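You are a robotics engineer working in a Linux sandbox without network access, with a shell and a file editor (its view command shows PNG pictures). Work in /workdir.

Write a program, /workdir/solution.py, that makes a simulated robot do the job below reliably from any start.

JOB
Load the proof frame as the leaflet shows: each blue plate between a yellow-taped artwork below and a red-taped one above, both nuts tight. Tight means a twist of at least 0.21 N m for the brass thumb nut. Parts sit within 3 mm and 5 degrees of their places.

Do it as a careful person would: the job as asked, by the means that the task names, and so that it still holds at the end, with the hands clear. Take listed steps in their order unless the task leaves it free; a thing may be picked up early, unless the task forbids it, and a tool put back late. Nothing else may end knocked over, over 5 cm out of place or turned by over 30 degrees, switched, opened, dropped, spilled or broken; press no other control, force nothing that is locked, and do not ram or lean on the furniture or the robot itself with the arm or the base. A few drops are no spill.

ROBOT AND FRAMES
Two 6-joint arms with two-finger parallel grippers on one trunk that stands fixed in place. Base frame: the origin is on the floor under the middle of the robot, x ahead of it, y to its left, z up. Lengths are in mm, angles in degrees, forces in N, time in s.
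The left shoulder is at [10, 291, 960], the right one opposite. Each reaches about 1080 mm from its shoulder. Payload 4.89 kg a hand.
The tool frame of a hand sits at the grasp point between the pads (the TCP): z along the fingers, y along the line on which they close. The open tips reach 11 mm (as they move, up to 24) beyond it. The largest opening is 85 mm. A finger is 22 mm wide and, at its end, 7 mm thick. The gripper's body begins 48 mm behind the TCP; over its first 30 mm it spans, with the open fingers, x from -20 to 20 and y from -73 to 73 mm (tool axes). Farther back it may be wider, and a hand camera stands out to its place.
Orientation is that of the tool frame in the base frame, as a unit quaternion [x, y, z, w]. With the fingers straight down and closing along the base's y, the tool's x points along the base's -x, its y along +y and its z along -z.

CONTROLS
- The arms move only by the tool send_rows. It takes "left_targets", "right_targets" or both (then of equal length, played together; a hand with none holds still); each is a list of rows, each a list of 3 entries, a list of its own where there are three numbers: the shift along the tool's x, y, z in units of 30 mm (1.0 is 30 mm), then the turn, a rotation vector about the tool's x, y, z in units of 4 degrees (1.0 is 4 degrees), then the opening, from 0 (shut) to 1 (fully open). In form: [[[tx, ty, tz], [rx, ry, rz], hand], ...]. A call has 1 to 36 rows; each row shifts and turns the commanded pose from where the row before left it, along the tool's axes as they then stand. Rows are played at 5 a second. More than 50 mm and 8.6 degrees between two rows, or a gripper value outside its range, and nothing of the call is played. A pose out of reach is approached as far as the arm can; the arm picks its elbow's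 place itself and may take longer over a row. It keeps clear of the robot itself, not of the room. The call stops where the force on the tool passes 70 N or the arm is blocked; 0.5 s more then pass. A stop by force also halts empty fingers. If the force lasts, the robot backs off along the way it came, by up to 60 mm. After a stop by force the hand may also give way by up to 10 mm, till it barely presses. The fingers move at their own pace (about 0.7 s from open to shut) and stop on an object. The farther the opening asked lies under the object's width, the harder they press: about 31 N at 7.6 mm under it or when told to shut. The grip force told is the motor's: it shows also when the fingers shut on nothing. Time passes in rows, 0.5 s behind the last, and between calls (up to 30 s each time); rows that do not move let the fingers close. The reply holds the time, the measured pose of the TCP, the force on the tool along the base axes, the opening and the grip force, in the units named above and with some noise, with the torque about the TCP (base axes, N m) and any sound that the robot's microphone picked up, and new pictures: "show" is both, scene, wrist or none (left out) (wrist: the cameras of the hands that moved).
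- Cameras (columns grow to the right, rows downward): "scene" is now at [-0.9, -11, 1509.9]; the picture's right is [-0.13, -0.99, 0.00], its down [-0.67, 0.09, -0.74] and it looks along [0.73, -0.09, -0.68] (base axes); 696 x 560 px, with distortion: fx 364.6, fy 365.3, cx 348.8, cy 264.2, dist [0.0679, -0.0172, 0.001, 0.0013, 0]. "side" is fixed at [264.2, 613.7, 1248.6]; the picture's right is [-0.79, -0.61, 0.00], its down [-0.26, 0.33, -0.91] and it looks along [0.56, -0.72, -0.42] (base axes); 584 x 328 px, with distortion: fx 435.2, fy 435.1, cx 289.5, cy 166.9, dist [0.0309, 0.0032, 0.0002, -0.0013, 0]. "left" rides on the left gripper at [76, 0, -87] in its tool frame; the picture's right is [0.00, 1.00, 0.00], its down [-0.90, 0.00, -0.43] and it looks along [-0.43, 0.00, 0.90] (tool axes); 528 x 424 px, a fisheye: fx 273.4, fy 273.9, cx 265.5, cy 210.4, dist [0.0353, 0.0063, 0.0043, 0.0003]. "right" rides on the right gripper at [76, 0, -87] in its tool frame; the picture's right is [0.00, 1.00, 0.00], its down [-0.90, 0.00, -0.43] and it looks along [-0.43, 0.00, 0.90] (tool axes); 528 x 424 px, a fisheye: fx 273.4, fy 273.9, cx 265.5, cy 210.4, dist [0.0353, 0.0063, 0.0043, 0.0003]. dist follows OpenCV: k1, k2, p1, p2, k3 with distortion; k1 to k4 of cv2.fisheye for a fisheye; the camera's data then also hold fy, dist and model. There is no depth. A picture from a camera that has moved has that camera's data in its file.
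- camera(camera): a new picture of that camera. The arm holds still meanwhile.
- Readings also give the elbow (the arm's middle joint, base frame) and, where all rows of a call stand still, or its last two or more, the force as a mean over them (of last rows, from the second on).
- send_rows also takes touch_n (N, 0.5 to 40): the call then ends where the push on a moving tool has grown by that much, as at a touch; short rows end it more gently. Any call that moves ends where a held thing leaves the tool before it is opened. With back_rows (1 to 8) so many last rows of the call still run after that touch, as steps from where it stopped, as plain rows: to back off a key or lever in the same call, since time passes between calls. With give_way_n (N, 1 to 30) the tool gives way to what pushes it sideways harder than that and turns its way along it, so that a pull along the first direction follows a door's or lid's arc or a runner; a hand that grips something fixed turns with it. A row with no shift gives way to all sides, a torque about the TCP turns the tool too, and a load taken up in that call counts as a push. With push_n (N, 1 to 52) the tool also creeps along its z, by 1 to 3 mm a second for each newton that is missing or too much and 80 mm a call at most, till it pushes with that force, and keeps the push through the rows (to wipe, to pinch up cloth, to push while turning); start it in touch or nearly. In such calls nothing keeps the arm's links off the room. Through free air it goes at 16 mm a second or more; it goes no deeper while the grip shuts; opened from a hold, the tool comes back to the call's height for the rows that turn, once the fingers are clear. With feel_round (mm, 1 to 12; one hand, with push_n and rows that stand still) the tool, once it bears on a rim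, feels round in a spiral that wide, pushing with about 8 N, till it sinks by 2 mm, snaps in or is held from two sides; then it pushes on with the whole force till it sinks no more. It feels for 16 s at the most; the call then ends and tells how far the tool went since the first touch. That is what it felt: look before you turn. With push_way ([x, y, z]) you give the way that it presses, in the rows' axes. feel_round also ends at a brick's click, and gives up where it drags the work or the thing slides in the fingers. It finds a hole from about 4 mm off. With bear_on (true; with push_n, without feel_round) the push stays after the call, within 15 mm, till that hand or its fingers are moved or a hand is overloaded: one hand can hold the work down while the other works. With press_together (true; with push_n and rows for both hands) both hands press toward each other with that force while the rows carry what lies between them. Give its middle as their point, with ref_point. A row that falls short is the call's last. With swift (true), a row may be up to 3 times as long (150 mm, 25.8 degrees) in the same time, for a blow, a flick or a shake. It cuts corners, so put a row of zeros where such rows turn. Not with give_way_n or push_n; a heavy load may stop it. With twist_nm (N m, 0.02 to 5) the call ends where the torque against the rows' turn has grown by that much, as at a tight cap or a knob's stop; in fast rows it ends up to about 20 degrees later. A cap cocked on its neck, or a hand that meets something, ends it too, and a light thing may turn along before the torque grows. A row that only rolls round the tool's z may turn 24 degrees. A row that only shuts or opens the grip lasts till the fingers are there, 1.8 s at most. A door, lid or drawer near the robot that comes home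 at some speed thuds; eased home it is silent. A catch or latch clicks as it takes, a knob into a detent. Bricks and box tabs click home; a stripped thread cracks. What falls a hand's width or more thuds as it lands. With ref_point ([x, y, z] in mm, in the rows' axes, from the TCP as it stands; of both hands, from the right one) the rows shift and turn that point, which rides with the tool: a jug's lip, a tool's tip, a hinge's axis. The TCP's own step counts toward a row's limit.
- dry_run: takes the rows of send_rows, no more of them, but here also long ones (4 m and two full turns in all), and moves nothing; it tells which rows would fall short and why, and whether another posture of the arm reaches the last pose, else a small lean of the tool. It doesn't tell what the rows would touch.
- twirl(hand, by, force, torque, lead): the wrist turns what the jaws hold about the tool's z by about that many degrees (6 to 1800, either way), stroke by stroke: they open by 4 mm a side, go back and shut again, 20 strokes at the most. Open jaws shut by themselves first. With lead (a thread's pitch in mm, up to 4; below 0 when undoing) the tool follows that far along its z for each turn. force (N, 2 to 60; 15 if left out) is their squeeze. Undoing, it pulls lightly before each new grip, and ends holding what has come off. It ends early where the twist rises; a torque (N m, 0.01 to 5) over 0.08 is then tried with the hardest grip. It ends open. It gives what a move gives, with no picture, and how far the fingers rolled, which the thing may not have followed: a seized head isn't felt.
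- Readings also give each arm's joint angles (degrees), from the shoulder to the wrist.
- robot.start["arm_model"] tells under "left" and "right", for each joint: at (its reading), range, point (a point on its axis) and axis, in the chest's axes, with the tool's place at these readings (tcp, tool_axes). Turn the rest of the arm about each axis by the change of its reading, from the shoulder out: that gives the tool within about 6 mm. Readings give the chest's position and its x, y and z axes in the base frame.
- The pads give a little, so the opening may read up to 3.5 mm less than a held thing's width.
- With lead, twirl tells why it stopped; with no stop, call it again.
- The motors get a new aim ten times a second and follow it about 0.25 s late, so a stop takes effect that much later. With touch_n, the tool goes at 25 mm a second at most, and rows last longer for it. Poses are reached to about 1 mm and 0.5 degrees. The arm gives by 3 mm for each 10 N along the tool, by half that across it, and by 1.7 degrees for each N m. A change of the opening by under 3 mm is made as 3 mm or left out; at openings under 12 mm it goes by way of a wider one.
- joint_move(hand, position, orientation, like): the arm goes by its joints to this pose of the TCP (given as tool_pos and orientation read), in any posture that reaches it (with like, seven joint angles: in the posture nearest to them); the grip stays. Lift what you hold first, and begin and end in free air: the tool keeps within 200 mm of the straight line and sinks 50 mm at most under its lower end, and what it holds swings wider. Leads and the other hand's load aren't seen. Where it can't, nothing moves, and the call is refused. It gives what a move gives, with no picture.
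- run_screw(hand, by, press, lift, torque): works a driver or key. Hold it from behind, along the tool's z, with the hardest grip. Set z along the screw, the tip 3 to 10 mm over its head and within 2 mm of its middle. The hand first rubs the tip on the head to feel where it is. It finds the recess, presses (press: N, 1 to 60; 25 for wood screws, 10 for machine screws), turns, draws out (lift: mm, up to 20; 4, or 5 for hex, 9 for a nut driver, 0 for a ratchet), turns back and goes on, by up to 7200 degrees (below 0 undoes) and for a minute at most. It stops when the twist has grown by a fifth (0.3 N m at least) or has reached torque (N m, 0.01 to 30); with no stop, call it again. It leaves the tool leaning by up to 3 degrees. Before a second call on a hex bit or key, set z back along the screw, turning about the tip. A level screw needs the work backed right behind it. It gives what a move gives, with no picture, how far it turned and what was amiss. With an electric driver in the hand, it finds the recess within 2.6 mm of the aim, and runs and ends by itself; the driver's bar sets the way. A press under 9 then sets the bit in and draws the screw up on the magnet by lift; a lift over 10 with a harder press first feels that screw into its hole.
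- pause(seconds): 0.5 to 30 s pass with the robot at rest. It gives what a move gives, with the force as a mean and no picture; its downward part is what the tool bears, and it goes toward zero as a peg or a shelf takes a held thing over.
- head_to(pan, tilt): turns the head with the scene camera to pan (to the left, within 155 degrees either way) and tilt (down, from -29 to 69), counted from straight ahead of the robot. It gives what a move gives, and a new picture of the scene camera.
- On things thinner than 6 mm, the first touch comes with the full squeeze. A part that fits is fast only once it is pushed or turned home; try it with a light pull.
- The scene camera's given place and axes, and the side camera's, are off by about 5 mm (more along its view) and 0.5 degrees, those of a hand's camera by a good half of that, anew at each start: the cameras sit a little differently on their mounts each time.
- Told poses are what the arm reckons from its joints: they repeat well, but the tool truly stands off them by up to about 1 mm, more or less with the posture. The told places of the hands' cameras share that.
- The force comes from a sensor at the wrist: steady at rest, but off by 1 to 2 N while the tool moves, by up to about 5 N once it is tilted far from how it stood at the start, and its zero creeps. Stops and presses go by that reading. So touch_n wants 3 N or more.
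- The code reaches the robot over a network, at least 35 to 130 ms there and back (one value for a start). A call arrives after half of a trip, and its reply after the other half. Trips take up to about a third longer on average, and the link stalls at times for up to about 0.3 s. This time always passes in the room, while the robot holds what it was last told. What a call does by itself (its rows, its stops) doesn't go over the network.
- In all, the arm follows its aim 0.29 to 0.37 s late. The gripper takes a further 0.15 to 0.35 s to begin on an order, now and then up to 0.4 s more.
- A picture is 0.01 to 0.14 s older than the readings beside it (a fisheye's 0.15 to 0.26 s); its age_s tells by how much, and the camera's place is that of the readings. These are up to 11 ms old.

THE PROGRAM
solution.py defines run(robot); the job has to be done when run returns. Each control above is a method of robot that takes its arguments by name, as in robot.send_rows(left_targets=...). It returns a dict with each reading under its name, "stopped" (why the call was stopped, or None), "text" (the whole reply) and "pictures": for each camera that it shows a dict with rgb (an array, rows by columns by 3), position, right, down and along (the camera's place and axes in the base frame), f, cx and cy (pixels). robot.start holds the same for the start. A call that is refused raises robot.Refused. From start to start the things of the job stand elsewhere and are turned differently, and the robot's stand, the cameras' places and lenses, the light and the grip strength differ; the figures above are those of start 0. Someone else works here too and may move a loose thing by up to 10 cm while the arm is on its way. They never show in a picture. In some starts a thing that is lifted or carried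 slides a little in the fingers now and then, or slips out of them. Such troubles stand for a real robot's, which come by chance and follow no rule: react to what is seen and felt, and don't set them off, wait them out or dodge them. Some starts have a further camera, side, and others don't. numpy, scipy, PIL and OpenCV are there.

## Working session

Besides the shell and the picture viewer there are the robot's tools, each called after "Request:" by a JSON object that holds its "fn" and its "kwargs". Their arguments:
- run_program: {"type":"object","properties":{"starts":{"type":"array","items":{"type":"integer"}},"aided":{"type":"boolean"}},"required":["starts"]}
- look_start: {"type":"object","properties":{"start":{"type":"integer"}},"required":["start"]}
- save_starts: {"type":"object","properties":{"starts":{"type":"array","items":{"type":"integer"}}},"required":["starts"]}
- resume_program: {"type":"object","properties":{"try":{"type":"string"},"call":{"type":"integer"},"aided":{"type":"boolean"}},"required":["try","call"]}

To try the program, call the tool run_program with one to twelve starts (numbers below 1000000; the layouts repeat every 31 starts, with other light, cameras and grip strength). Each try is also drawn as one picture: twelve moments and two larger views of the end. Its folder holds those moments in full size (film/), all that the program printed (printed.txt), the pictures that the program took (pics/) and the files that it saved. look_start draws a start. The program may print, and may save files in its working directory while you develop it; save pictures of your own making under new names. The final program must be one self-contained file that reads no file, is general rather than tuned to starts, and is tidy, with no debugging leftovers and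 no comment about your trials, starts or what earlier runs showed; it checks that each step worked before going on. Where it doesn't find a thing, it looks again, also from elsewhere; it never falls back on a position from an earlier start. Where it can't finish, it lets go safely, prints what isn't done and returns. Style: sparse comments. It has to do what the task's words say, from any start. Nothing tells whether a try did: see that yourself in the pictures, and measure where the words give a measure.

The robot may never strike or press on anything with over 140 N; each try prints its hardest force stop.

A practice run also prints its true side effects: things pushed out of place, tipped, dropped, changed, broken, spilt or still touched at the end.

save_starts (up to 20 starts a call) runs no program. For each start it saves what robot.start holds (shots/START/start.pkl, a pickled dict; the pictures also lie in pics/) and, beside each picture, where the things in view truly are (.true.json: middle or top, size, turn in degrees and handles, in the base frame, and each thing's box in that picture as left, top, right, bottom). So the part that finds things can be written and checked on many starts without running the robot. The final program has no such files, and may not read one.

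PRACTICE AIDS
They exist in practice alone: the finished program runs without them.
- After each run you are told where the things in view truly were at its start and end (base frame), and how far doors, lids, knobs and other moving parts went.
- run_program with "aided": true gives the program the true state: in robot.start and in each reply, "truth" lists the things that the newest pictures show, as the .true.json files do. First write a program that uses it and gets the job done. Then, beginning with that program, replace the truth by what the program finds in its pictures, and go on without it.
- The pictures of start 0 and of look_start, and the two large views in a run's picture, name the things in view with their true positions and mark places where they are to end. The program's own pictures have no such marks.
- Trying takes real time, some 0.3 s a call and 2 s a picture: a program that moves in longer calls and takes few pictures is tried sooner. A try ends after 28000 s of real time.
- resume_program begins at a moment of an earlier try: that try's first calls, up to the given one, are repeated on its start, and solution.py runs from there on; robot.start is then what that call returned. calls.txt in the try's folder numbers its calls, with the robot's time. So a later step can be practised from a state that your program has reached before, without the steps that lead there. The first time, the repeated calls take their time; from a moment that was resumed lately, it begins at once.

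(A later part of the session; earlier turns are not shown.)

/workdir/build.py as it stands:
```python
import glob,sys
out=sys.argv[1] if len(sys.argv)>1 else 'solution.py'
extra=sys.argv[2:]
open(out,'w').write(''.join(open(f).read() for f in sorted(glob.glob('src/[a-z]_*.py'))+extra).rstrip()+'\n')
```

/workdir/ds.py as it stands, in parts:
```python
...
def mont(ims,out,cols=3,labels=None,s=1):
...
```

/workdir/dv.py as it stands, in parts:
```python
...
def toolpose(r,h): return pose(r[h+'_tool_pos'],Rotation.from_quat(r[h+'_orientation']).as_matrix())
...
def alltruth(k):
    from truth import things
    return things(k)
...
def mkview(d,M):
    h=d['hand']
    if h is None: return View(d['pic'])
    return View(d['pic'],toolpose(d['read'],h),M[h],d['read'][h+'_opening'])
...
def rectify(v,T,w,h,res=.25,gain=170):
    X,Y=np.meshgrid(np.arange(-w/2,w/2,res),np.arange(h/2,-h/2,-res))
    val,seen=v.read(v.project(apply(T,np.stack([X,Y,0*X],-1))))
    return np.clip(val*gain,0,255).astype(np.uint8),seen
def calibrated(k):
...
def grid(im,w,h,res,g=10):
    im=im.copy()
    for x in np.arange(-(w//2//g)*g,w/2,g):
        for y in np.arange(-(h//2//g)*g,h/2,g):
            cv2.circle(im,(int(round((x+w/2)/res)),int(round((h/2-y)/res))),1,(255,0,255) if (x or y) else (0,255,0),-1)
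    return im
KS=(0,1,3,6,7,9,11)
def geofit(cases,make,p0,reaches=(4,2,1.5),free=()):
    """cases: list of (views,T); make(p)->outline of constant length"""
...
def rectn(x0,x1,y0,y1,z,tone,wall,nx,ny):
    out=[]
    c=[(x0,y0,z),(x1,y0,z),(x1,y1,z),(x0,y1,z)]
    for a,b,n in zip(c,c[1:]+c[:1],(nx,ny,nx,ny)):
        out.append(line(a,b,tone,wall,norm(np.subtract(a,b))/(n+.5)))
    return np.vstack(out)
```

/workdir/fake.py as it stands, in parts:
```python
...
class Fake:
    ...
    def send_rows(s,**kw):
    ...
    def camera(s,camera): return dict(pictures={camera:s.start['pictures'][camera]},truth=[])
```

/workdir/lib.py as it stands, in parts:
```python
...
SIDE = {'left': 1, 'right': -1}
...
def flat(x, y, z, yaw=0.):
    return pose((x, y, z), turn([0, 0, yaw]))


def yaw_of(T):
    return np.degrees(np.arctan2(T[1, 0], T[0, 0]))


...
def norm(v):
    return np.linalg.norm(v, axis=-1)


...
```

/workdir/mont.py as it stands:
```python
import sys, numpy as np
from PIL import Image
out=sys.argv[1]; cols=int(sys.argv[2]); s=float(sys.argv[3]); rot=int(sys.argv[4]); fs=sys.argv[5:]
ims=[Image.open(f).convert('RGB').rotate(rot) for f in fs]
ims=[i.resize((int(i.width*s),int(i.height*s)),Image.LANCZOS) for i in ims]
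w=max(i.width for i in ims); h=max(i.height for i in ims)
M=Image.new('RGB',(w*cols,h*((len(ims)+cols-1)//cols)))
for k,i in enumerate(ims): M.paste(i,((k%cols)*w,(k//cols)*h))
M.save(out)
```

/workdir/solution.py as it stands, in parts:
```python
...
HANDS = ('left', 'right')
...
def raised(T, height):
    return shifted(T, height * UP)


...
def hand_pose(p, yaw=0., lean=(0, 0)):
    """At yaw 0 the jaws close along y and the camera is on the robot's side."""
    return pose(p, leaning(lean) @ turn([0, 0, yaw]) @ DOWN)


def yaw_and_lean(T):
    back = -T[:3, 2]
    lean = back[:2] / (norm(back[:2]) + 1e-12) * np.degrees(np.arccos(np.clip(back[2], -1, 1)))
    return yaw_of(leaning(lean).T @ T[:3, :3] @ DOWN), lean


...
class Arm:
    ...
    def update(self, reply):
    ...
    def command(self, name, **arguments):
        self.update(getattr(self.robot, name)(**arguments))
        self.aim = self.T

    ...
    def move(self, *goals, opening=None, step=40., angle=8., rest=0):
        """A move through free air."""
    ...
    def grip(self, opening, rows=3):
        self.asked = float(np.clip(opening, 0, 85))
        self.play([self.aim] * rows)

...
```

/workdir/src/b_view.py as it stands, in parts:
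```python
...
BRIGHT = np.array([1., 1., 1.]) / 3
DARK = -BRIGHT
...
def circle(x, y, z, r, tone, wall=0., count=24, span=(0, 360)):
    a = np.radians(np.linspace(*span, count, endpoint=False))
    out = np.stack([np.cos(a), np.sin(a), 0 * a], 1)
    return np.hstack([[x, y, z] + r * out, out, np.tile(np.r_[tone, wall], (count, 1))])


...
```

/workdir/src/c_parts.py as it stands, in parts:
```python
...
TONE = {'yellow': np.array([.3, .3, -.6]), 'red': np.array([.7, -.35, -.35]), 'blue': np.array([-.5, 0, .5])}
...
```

Request:
{"fn": "resume_program", "kwargs": {"try": "runs/011_start0", "call": 185}}

```text
start 0: the program ran to its end; ended at 792 s after 58 calls; force stops 0; side effects: none; picture: runs/012_start0/film.png
truly, at the start (base frame, mm): proof frame base middle [812.0, -187.0, 771.0], turned -85.0 degrees; yellow-taped lower artwork middle [696.0, 200.0, 755.0], turned -92.0 degrees; red-taped upper artwork middle [925.0, 184.0, 755.0], turned -91.0 degrees; small blue test plate middle [812.0, 167.0, 754.0], turned -94.0 degrees; register pin middle [700.0, 27.0, 757.0], turned -90.0 degrees; register pin middle [700.0, -18.0, 757.0], turned -90.0 degrees; yellow-taped lower artwork middle [908.0, -485.0, 755.0], turned -89.0 degrees; red-taped upper artwork middle [821.0, -502.0, 755.0], turned -88.0 degrees; small blue test plate middle [723.0, -485.0, 754.0], turned -90.0 degrees; register pin middle [700.0, -63.0, 757.0], turned -90.0 degrees; register pin middle [700.0, -108.0, 757.0], turned -90.0 degrees; orange light meter middle [658.0, -408.0, 750.0], turned -165.0 degrees; clear pressure lid middle [940.0, -150.0, 758.0], turned -90.0 degrees; brass thumb nut middle [680.0, -185.0, 747.0], turned 160.0 degrees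; brass thumb nut middle [686.0, -337.0, 747.0], turned -113.0 degrees
truly, at the end (base frame, mm): proof frame base middle [812.0, -187.0, 771.0], turned -85.0 degrees; yellow-taped lower artwork middle [803.0, -92.0, 770.0], turned -85.0 degrees; red-taped upper artwork middle [803.0, -92.0, 774.0], turned -85.0 degrees; small blue test plate middle [803.0, -92.0, 772.0], turned -85.0 degrees; register pin middle [814.0, -30.0, 770.0], turned -79.0 degrees; register pin middle [825.0, -151.0, 770.0], turned -73.0 degrees; yellow-taped lower artwork middle [820.0, -281.0, 770.0], turned -85.0 degrees; red-taped upper artwork middle [820.0, -282.0, 774.0], turned -85.0 degrees; small blue test plate middle [820.0, -281.0, 772.0], turned -85.0 degrees; register pin middle [831.0, -219.0, 770.0], turned -92.0 degrees; register pin middle [842.0, -341.0, 770.0], turned -89.0 degrees; orange light meter middle [812.0, -186.0, 763.0], turned 106.0 degrees; clear pressure lid middle [812.0, -186.0, 780.0], turned -85.0 degrees; brass thumb nut middle [796.0, -6.0, 792.0], turned 146.0 degrees; brass thumb nut middle [828.0, -368.0, 792.0], turned -124.0 degrees; proof frame leaflet middle [1086.0, -150.0, 873.0], turned -90.0 degrees
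1 -188.6  796. ] F [-1.34 -1.08  4.02] op 55.9 30.5 stopped in row 6 (right hand): it sank and bears again, or is held from two sides; the commanded pose is now the measured one 
lies [-0.98  0.56 -0.32] [0.   0.02 0.35] 0.7317073170731707
nut grip [ 686.3 -336.9  768.1] F [0.03 0.59 0.65] op 28.7 31.8  
err [-0.06  0.11  4.63]
nut down [-0.06  0.01 -8.37] [ 828.8 -368.   820.1] F [-0.2  0.8  0.6] op 28.4 30.5 stopped in row 11 (right hand): the force on the tool changed by as much as was asked; the commanded pose now lies on the row's line, as far along as the tool got 
nut feel [ 0.34  0.11 -8.47] [ 829.2 -367.9  820. ] F [0.09 0.78 6.01] op 28.1 31.1 stopped in row 6 (right hand): it sank and bears again, or is held from two sides; the commanded pose is now the measured one 
twirl [ -0.66   0.41 -10.67] 0.11459152082900123 [-0.19  0.47  0.09] 42.3 None ['clock: 434.4', 'fingers rolled: 720.0', 'strokes: 6']
twirl [ -0.56   0.31 -14.37] -159.96413105133524 [-0.05  0.18  0.38] 42.3 None ['clock: 503.0', 'fingers rolled: 1060.0', 'strokes: 7']
twirl [ -0.26   0.21 -15.57] -169.33111992593658 [-0.52 -0.07  0.82] 42.3 None ['clock: 565.1', 'fingers rolled: 495.0', 'strokes: 7']
twirl [ -0.46   0.21 -15.27] 8.375409024566968 [ 0.09 -0.07 -0.13] 42.3 the twist at the wrist rose to the torque asked for ['clock: 586.4', 'fingers rolled: 0.0', 'strokes: 2', 'stopped: the twist at the wrist rose to the torque asked for']
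nut grip [ 679.3 -185.2  768.3] F [-0.62 -0.21  1.75] op 28.4 30.7  
err [-1.03  0.21  5.63]
nut down [-0.43  0.11 -8.47] [794.8  -5.5 820.2] F [-0.1 -0.4  1.3] op 28.4 30.9 stopped in row 12 (right hand): the force on the tool changed by as much as was asked; the commanded pose now lies on the row's line, as far along as the tool got 
nut feel [-0.63  0.01 -8.77] [794.6  -5.6 819.9] F [-1.29 -1.1   6.34] op 28.1 31.5 stopped in row 6 (right hand): it sank and bears again, or is held from two sides; the commanded pose is now the measured one 
twirl [ -0.03   0.01 -10.57] 0.22918281247557193 [0.28 0.4  0.59] 42.3 None ['clock: 658.6', 'fingers rolled: 720.0', 'strokes: 6']
twirl [ -0.23  -0.29 -15.17] -129.53672184614442 [-0.4  -0.21  0.37] 42.3 None ['clock: 726.0', 'fingers rolled: 1030.0', 'strokes: 7']
twirl [ -0.13   0.21 -17.07] -23.541252018020835 [-0.48 -0.37  0.34] 42.8 the twist at the wrist rose to the torque asked for ['clock: 789.1', 'fingers rolled: 526.0', 'strokes: 7', 'stopped: the twist at the wrist rose to the torque asked for']
```

```bash
cd /workdir && head -14 runs/012_start0/printed.txt | cut -c1-170; tail -22 runs/012_start0/calls.txt | tr '\n' ';'; P=$(ls runs/012_start0/pics/*right.png); echo $P | wc -w;  python mont.py tmp/m.png 4 0.75 0 $(echo $P | tr ' ' '\n' | tail -n 17 | sed -n '1,8p;12,14p;17p')
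```

```text
lid [ 939.96 -150.06  753.37] -89.80476385282294 0.8166666666666667
base [ 812.   -187.08  739.37] -84.69966855106142 0.8847736625514403
grasp (0, 6)
down [ 939.9 -152.3  773.1] F [-0.1  0.2  0.6] op 70.0 0.0  
grip [ 939.9 -152.3  773.3] F [-0.36  0.3   0.78] op 55.9 30.9  
lifted [ 940.3 -151.8  842.6] F [-0.61  0.84 -1.78] op 55.9 30.9  
in hand [-0.   -0.27  1.81] [ 0.   -4.68 -1.32] 0.53125 base [0.18 0.3  0.  ] -0.03171621256038293 0.9868421052631579
over [-0.27 -0.62 29.22] [ 0.16 -0.29 -0.85] [ 811.4 -190.   822.4] F [-2.19  0.94 -1.51] op 55.9 30.6  
down [ 0.13 -0.67 15.44] [-0.14  0.05 -0.66] [ 811.5 -190.5  808.6] F [-2.5  0.2 -1.9] op 55.9 30.4 stopped in row 10 (right hand): the force on the tool changed by as mu
felt [-0.77  0.09  2.68] [-0.19 -2.96 -0.91] [ 812.1 -188.6  796. ] F [-1.34 -1.08  4.02] op 55.9 30.5 stopped in row 6 (right hand): it sank and bears again, or is held 
lies [-0.98  0.56 -0.32] [0.   0.02 0.35] 0.7317073170731707
nut grip [ 686.3 -336.9  768.1] F [0.03 0.59 0.65] op 28.7 31.8  
err [-0.06  0.11  4.63]
nut down [-0.06  0.01 -8.37] [ 828.8 -368.   820.1] F [-0.2  0.8  0.6] op 28.4 30.5 stopped in row 11 (right hand): the force on the tool changed by as much as was asked;
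222 565.1 s twirl;223 565.2 s camera;224 586.4 s twirl;225 586.4 s camera;226 588.0 s send_rows;227 589.2 s send_rows;228 591.1 s send_rows;229 592.8 s send_rows;230 594.7 s send_rows;231 598.0 s send_rows;232 598.1 s camera;233 601.1 s send_rows;234 605.5 s send_rows;235 605.6 s camera;236 658.6 s twirl;237 658.7 s camera;238 726.0 s twirl;239 726.1 s camera;240 789.1 s twirl;241 789.2 s camera;242 790.8 s send_rows;243 792.3 s send_rows;20
```

View /workdir/tmp/m.png

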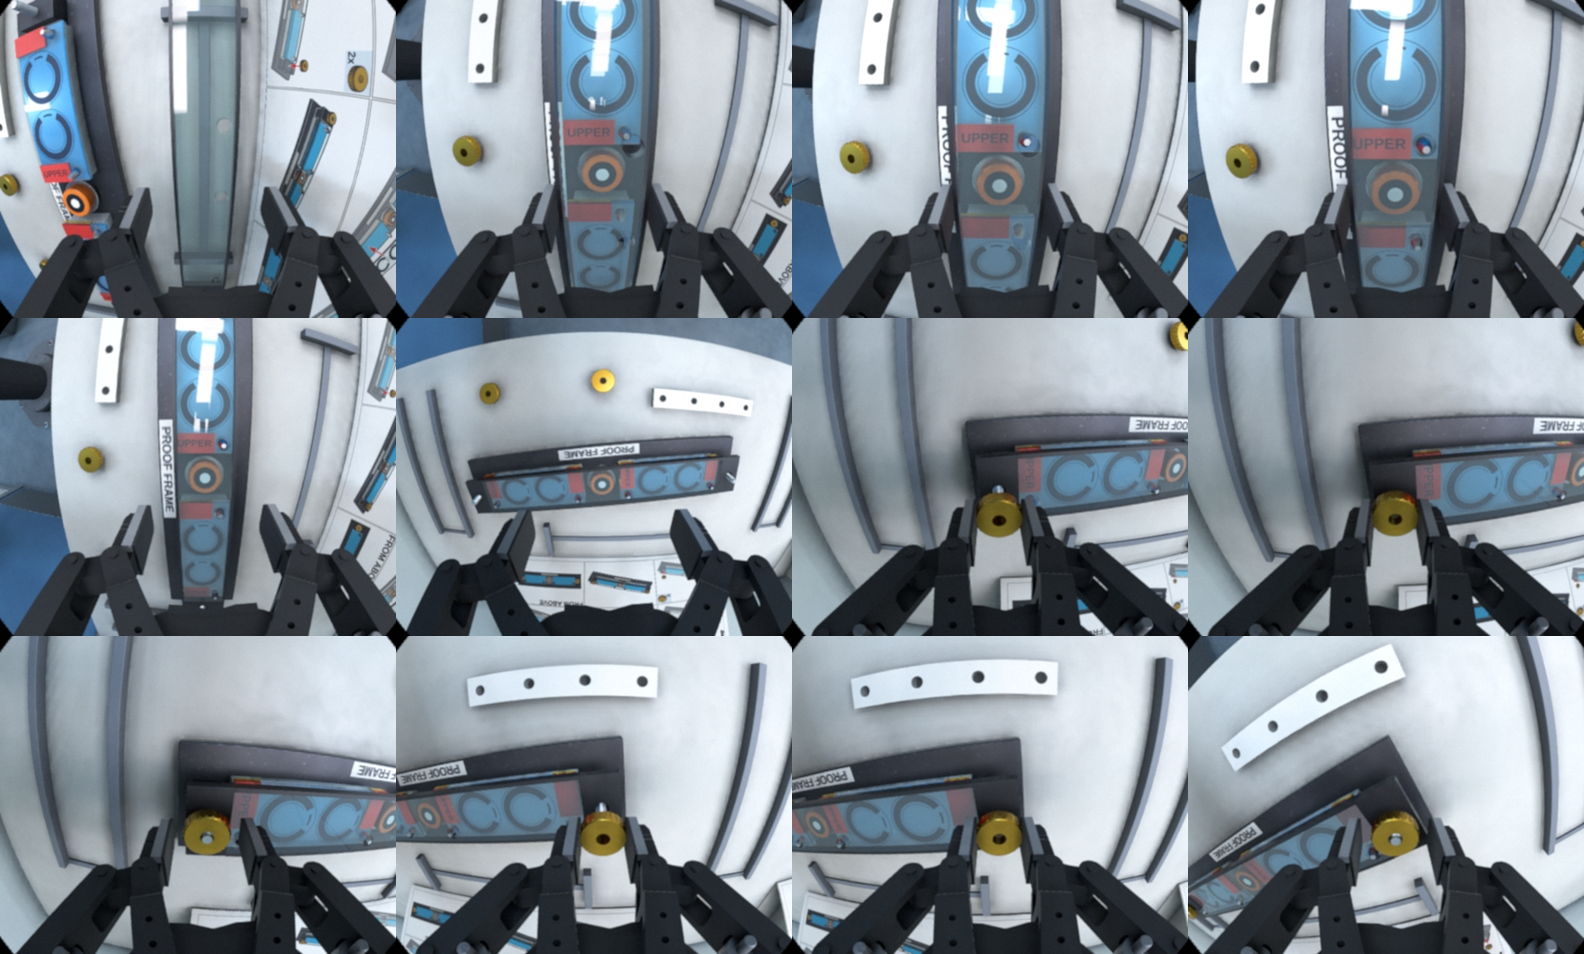

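```bash
cd /workdir && cat > exp4.py <<'E'

def run(robot):
    np.set_printoptions(precision=2, suppress=True)
    robot.start['pictures'] = {h: robot.camera(camera=h)['pictures'][h] for h in HANDS}
    a = Arm(robot, 'right')
    for q, top in (([828.3, -367.7, 812.5], .45), ([795.2, -5.4, 812.5], 2)):
        a.move(hand_pose([q[0], q[1], 880], 60), opening=44); a.move(hand_pose(q, 60), rest=2); a.grip(0, 4)
        out = []
        for i in range(22):
            r = robot.send_rows(right_targets=[[[0, 0, 0], [0, 0, .5], 0]] + [[[0, 0, 0], [0, 0, 0], 0]] * 2); a.update(r); a.aim = a.T
            out.append((round(yaw_and_lean(a.T)[0], 1), r['right_moment'][2]))
            x = [l for l in a.text.split('\n') if not l.startswith(('left', 'right', 'chest', 'head', 'clock'))]
            if x: out.append(x)
            if abs(r['right_moment'][2]) > top: break
        print(' '.join(str(o).replace('np.float64', '') for o in out))
        a.grip(44, 4); a.move(raised(a.aim, 60))
E
python build.py solution.py exp_common.py exp4.py
```

```text
(no output)
```

Request:
{"fn": "resume_program", "kwargs": {"try": "runs/012_start0", "call": 243}}

```text
start 0: the program ran to its end; ended at 870 s after 56 calls; force stops 0; side effects: none; picture: runs/013_start0/film.png
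truly, at the start (base frame, mm): proof frame base middle [812.0, -187.0, 771.0], turned -85.0 degrees; yellow-taped lower artwork middle [696.0, 200.0, 755.0], turned -92.0 degrees; red-taped upper artwork middle [925.0, 184.0, 755.0], turned -91.0 degrees; small blue test plate middle [812.0, 167.0, 754.0], turned -94.0 degrees; register pin middle [700.0, 27.0, 757.0], turned -90.0 degrees; register pin middle [700.0, -18.0, 757.0], turned -90.0 degrees; yellow-taped lower artwork middle [908.0, -485.0, 755.0], turned -89.0 degrees; red-taped upper artwork middle [821.0, -502.0, 755.0], turned -88.0 degrees; small blue test plate middle [723.0, -485.0, 754.0], turned -90.0 degrees; register pin middle [700.0, -63.0, 757.0], turned -90.0 degrees; register pin middle [700.0, -108.0, 757.0], turned -90.0 degrees; orange light meter middle [658.0, -408.0, 750.0], turned -165.0 degrees; clear pressure lid middle [940.0, -150.0, 758.0], turned -90.0 degrees; brass thumb nut middle [680.0, -185.0, 747.0], turned 160.0 degrees; brass thumb nut middle [686.0, -337.0, 747.0], turned -113.0 degrees
truly, at the end (base frame, mm): proof frame base middle [812.0, -187.0, 771.0], turned -85.0 degrees; yellow-taped lower artwork middle [803.0, -92.0, 770.0], turned -85.0 degrees; red-taped upper artwork middle [803.0, -92.0, 774.0], turned -85.0 degrees; small blue test plate middle [803.0, -92.0, 772.0], turned -85.0 degrees; register pin middle [814.0, -30.0, 770.0], turned -79.0 degrees; register pin middle [825.0, -151.0, 770.0], turned -73.0 degrees; yellow-taped lower artwork middle [820.0, -281.0, 770.0], turned -85.0 degrees; red-taped upper artwork middle [820.0, -282.0, 774.0], turned -85.0 degrees; small blue test plate middle [820.0, -281.0, 772.0], turned -85.0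 degrees; register pin middle [831.0, -219.0, 770.0], turned -92.0 degrees; register pin middle [842.0, -341.0, 770.0], turned -89.0 degrees; orange light meter middle [812.0, -186.0, 763.0], turned 105.0 degrees; clear pressure lid middle [812.0, -186.0, 780.0], turned -85.0 degrees; brass thumb nut middle [796.0, -6.0, 792.0], turned 144.0 degrees; brass thumb nut middle [828.0, -368.0, 792.0], turned -126.0 degrees; proof frame leaflet middle [1086.0, -150.0, 873.0], turned -90.0 degrees
((58.2), 0.2) ((56.2), 0.16) ((54.4), 0.12) ((52.2), 0.14) ((50.1), 0.09) ((48.1), 0.08) ((45.8), 0.02) ((43.7), -0.07) ((41.9), 0.08) ((40.3), 0.21) ((38.1), 0.31) ((36.6), 0.25) ((34.6), 0.29) ((32.2), 0.3) ((30.4), 0.22) ((28.2), 0.21) ((26.2), 0.15) ((24.2), 0.11) ((22.3), 0.15) ((20.0), 0.13) ((18.1), 0.1) ((15.9), 0.06)
((58.2), 0.22) ((56.5), 0.2) ((54.3), 0.2) ((52.1), 0.12) ((50.2), 0.11) ((48.0), 0.09) ((46.0), 0.09) ((43.9), -0.03) ((41.9), 0.14) ((40.2), 0.25) ((38.5), 0.23) ((36.6), 0.29) ((34.3), 0.28) ((32.4), 0.26) ((30.3), 0.27) ((28.2), 0.29) ((26.5), 0.18) ((24.1), 0.19) ((22.3), 0.14) ((20.3), 0.15) ((18.1), 0.09) ((16.1), 0.08)
```

```bash
cd /workdir && cat > exp4.py <<'E'

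def run(robot):
    np.set_printoptions(precision=2, suppress=True)
    robot.start['pictures'] = {h: robot.camera(camera=h)['pictures'][h] for h in HANDS}
    a = Arm(robot, 'right')
    for q, tops in (([828.3, -367.7, 812.5], (.3, .35)), ([795.2, -5.4, 812.5], (.3, .4, .5, .7, 1.0))):
        a.move(hand_pose([q[0], q[1], 880], 100), opening=44); a.move(hand_pose(q, 100), rest=2)
        for t in tops:
            a.command('twirl', hand='right', by=90, lead=1.25, torque=t, force=60)
            print(t, a.T[:3, 3] - q, round(yaw_and_lean(a.T)[0]), a.force, a.opening, [l for l in a.text.split('\n') if not l.startswith(('left', 'right_', 'chest', 'head'))])
        a.grip(44, 4); a.move(raised(a.aim, 60))
E
python build.py solution.py exp_common.py exp4.py
```

```text
(no output)
```

Request:
{"fn": "resume_program", "kwargs": {"try": "runs/012_start0", "call": 243}}

```text
start 0: the program ran to its end; ended at 905 s after 17 calls; force stops 0; side effects: none; picture: runs/014_start0/film.png
truly, at the start (base frame, mm): proof frame base middle [812.0, -187.0, 771.0], turned -85.0 degrees; yellow-taped lower artwork middle [696.0, 200.0, 755.0], turned -92.0 degrees; red-taped upper artwork middle [925.0, 184.0, 755.0], turned -91.0 degrees; small blue test plate middle [812.0, 167.0, 754.0], turned -94.0 degrees; register pin middle [700.0, 27.0, 757.0], turned -90.0 degrees; register pin middle [700.0, -18.0, 757.0], turned -90.0 degrees; yellow-taped lower artwork middle [908.0, -485.0, 755.0], turned -89.0 degrees; red-taped upper artwork middle [821.0, -502.0, 755.0], turned -88.0 degrees; small blue test plate middle [723.0, -485.0, 754.0], turned -90.0 degrees; register pin middle [700.0, -63.0, 757.0], turned -90.0 degrees; register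 pin middle [700.0, -108.0, 757.0], turned -90.0 degrees; orange light meter middle [658.0, -408.0, 750.0], turned -165.0 degrees; clear pressure lid middle [940.0, -150.0, 758.0], turned -90.0 degrees; brass thumb nut middle [680.0, -185.0, 747.0], turned 160.0 degrees; brass thumb nut middle [686.0, -337.0, 747.0], turned -113.0 degrees
truly, at the end (base frame, mm): proof frame base middle [812.0, -187.0, 771.0], turned -85.0 degrees; yellow-taped lower artwork middle [803.0, -92.0, 770.0], turned -85.0 degrees; red-taped upper artwork middle [803.0, -92.0, 774.0], turned -85.0 degrees; small blue test plate middle [803.0, -92.0, 772.0], turned -85.0 degrees; register pin middle [814.0, -30.0, 770.0], turned -79.0 degrees; register pin middle [824.0, -152.0, 770.0], turned -73.0 degrees; yellow-taped lower artwork middle [820.0, -281.0, 770.0], turned -85.0 degrees; red-taped upper artwork middle [820.0, -282.0, 774.0], turned -85.0 degrees; small blue test plate middle [820.0, -281.0, 772.0], turned -85.0 degrees; register pin middle [830.0, -219.0, 770.0], turned -92.0 degrees; register pin middle [842.0, -341.0, 770.0], turned -89.0 degrees; orange light meter middle [812.0, -186.0, 763.0], turned 105.0 degrees; clear pressure lid middle [812.0, -186.0, 780.0], turned -85.0 degrees; brass thumb nut middle [795.0, -6.0, 792.0], turned 144.0 degrees; brass thumb nut middle [828.0, -368.0, 792.0], turned -125.0 degrees; proof frame leaflet middle [1086.0, -150.0, 873.0], turned -90.0 degrees
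0.3 [-0.4 -0.5  1.5] 97 [-0.08 -0.25  1.15] 42.3 ['clock: 811.2', 'fingers rolled: 0.0', 'strokes: 2', 'stopped: the twist at the wrist rose to the torque asked for']
0.35 [-0.4 -0.3  1.3] 7 [ 0.22 -0.19  0.55] 42.3 ['clock: 820.8', 'fingers rolled: 90.0', 'strokes: 2']
0.3 [ 0.2  0.3 -0.2] 98 [ 0.04 -0.11  1.24] 42.3 ['clock: 842.5', 'fingers rolled: 0.0', 'strokes: 2', 'stopped: the twist at the wrist rose to the torque asked for']
0.4 [ 0.7  0.1 -0.4] 8 [ 0.12 -0.19  0.78] 42.3 ['clock: 851.8', 'fingers rolled: 90.0', 'strokes: 2']
0.5 [ 0.1 -0.6 -0.6] -82 [-0.34 -0.01  0.57] 42.3 ['clock: 861.1', 'fingers rolled: 90.0', 'strokes: 2']
0.7 [-0.1 -0.5 -0.9] -112 [-0.19 -0.01  0.95] 42.3 ['clock: 877.1', 'fingers rolled: 90.0', 'strokes: 2']
1.0 [-0.1 -0.2 -0.6] -81 [0.12 0.16 0.89] 42.3 ['clock: 902.3', 'fingers rolled: 90.0', 'strokes: 2']
```

```bash
cd /workdir && rm tmp/cal*.pkl; sed -i 's/flat(\*b\[.centre.\]\[:2\],740,b\[.yaw.\]),BASE)/flat(*b["centre"][:2],740,b["yaw"]),BASE)/' dv.py; python - <<'E'
from dv import *
ims=[]
for k in KS:
    D,M,B=calibrated(k); t=[t for t in alltruth(k) if 'lid' in t['name']][0]['centre']
    P=[d for d in D if d['tag']=='pins']; S=[d for d in D if d['tag']=='survey']
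    for d in (P[1],P[2],S[1]):
        im,_=rectify(mkview(d,M),flat(t[0]-240,t[1]+110,B['right'][2,3]+12,-90),200,70,.4); ims.append(im)
    if k==0: print([(round(yaw_and_lean(toolpose(d['read'],d['hand']))[0]),d['read'][d['hand']+'_joint angles'][::6]) for d in D if d['tag']=='cal'])
ds.mont(ims,'tmp/m.png',3)
E
```

```text
[(0, [0.3, 0.3]), (-90, [0.3, 90.2]), (90, [0.2, -89.6]), (0, [0.4, 0.2]), (0, [0.3, 0.5]), (-90, [-6.0, 83.5]), (0, [24.4, 24.4]), (-90, [24.3, -65.9]), (90, [24.3, 114.2]), (0, [23.1, 23.3]), (0, [26.8, 25.5]), (-90, [19.2, -69.7])]
```

View /workdir/tmp/m.png

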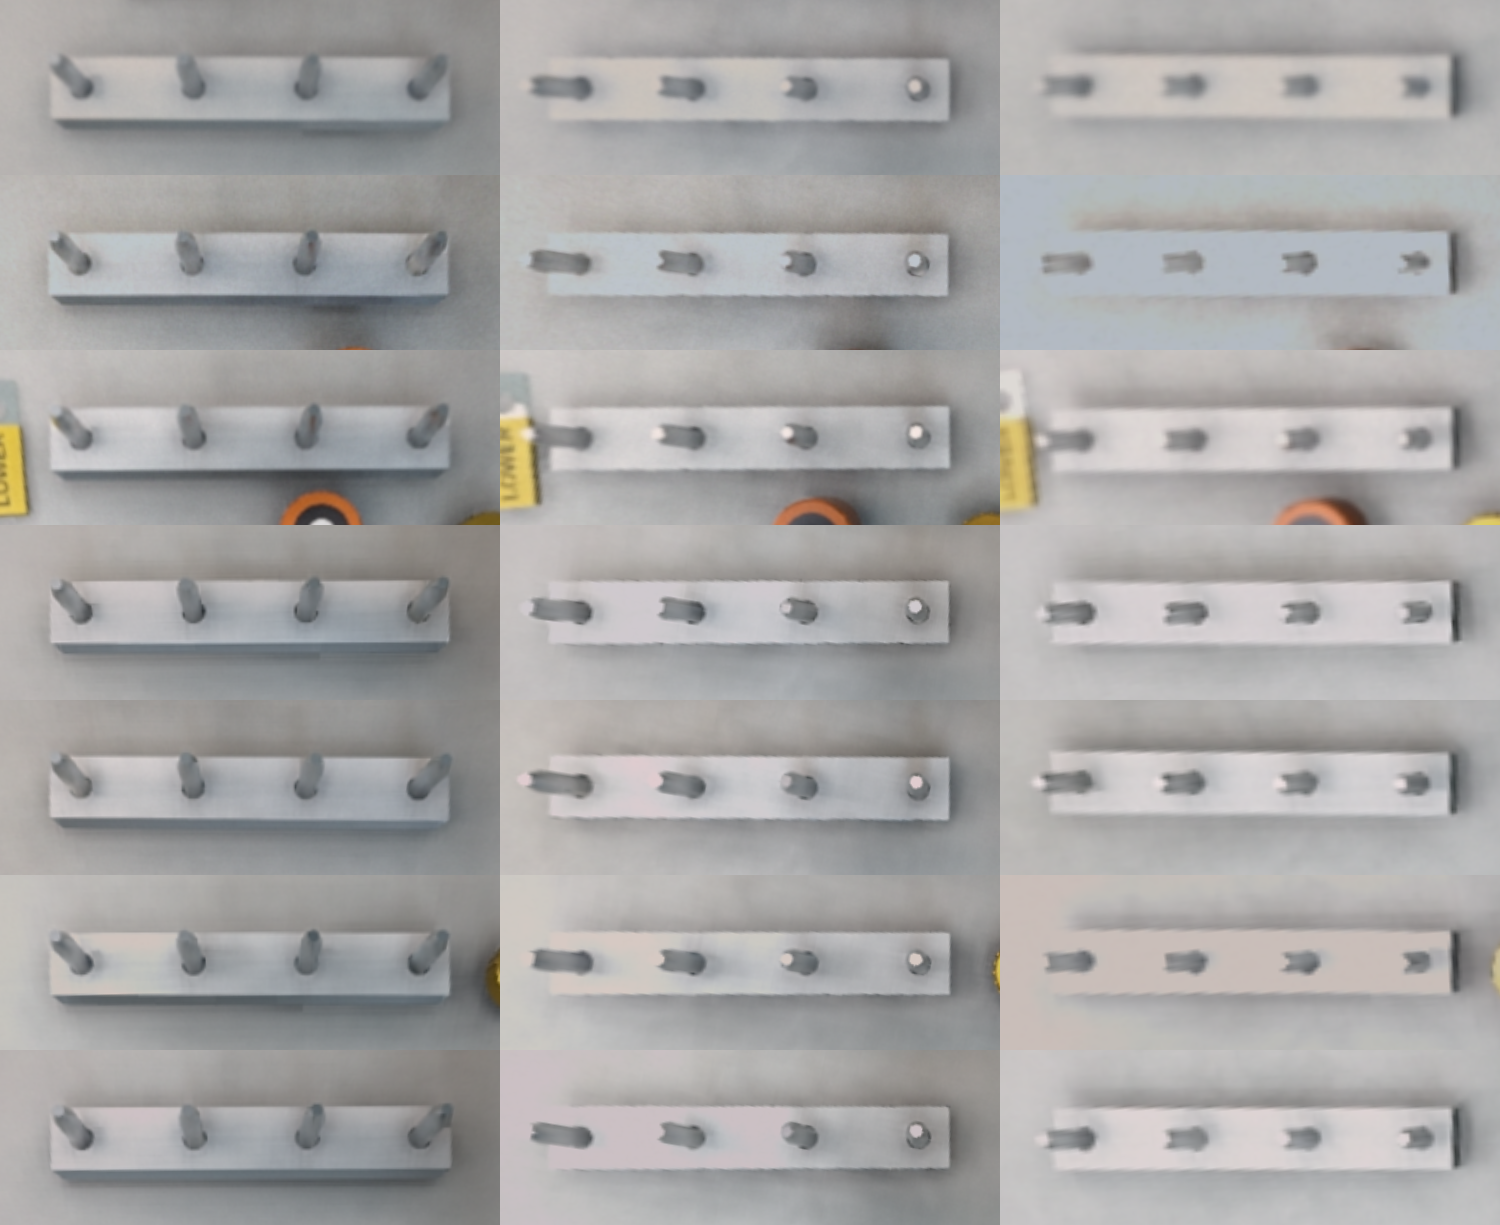

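```bash
cd /workdir && python - <<'E'
from dv import *
ims=[]
for k,h in ((3,'left'),(11,'right'),(9,'right'),(6,'left')):
    D,M,B=calibrated(k); t=[t for t in alltruth(k) if 'lid' in t['name']][0]['centre']
    d=[d for d in D if d['tag']=='survey' and d['hand']==h][0]
    im,_=rectify(mkview(d,M),flat(t[0]-120,t[1]+335*SIDE[h],B[h][2,3]+14,0),480,240,.6); ims.append(grid(im,480,240,.6,20))
ds.mont(ims,'tmp/m.png',2)
cases=[];cn=[];cm=[]
for k in KS:
    D,M,B=calibrated(k); t=[t for t in alltruth(k) if 'lid' in t['name']][0]['centre']; z=B['right'][2,3]
    cases.append(([mkview(d,M) for d in D if d['tag']=='pins'],flat(t[0]-240,t[1]+110,z,-90)))
    V=[mkview(d,M) for d in D if d['tag'] in('nut','meter','pins')]
    for t in alltruth(k):
        near=[v for v in V if norm(v.tool[:2,3]-t['centre'][:2])<120]
        if 'nut' in t['name']: cn.append((near,flat(*t['centre'][:2],z)))
        if 'meter' in t['name']: cm.append((near,flat(*t['centre'][:2],z)))
p,Ts=geofit(cases,lambda p:np.vstack([rectn(-p[0],p[0],-p[1],p[1],p[2],BRIGHT,12,50,8)]+[circle(x*p[3],0,p[2],p[4],DARK,-22) for x in (-1.5,-.5,.5,1.5)]),[80,12.5,12,45,4.5],free=(0,1,5))
print([(T[:2,3].round(1).tolist(),round(yaw_of(T),1)) for T in Ts])
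Y=TONE['yellow']; O=np.array([.6,0,-.6])
p,Ts=geofit(cn,lambda p:np.vstack([circle(0,0,p[0],p[1],Y,10,36),circle(0,0,p[2],p[1],Y,-10,36),circle(0,0,p[0],p[3],DARK)]),[15,14.5,5,4],free=(0,1))
print([(T[:2,3]-c[1][:2,3]).round(1).tolist() for T,c in zip(Ts,cn)])
p,Ts=geofit(cm,lambda p:np.vstack([circle(0,0,p[0],p[1],O,20,36),circle(0,0,p[2],p[1],O,-20,36),circle(0,0,p[3],p[4],-O),circle(0,0,p[3],p[5],BRIGHT)]),[20,16,0,21,11,5],free=(0,1))
print([(T[:2,3]-c[1][:2,3]).round(1).tolist() for T,c in zip(Ts,cm)])
E
```

```text
geo [79.77 12.45 12.17 45.    4.65] rms 0.138 n 3139
[([699.6, -39.9], np.float64(-90.2)), ([699.4, -39.3], np.float64(-90.1)), ([699.8, 10.2], np.float64(-89.8)), ([750.3, -89.7], np.float64(-89.9)), ([700.1, -39.7], np.float64(-90.4)), ([749.7, 10.0], np.float64(-90.1)), ([699.9, -140.1], np.float64(-89.9))]
geo [15.01 14.04  5.18  4.13] rms 0.2 n 2170
[[-0.2, 0.2], [0.3, 0.4], [0.2, 0.7], [-0.5, 0.7], [0.2, 0.5], [-0.1, -0.1], [0.8, 0.4], [0.1, 0.2], [0.5, -0.4], [0.2, -0.0], [0.3, -0.0], [-0.5, -0.1], [0.4, 0.4], [-0.5, -0.3]]
geo [20.26 15.74  1.15 21.24 10.76  5.12] rms 0.168 n 1700
[[-0.4, 0.5], [-0.7, 1.1], [0.1, 0.1], [0.2, -0.1], [0.2, 0.3], [-0.2, 0.3], [-0.5, -0.2]]
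```

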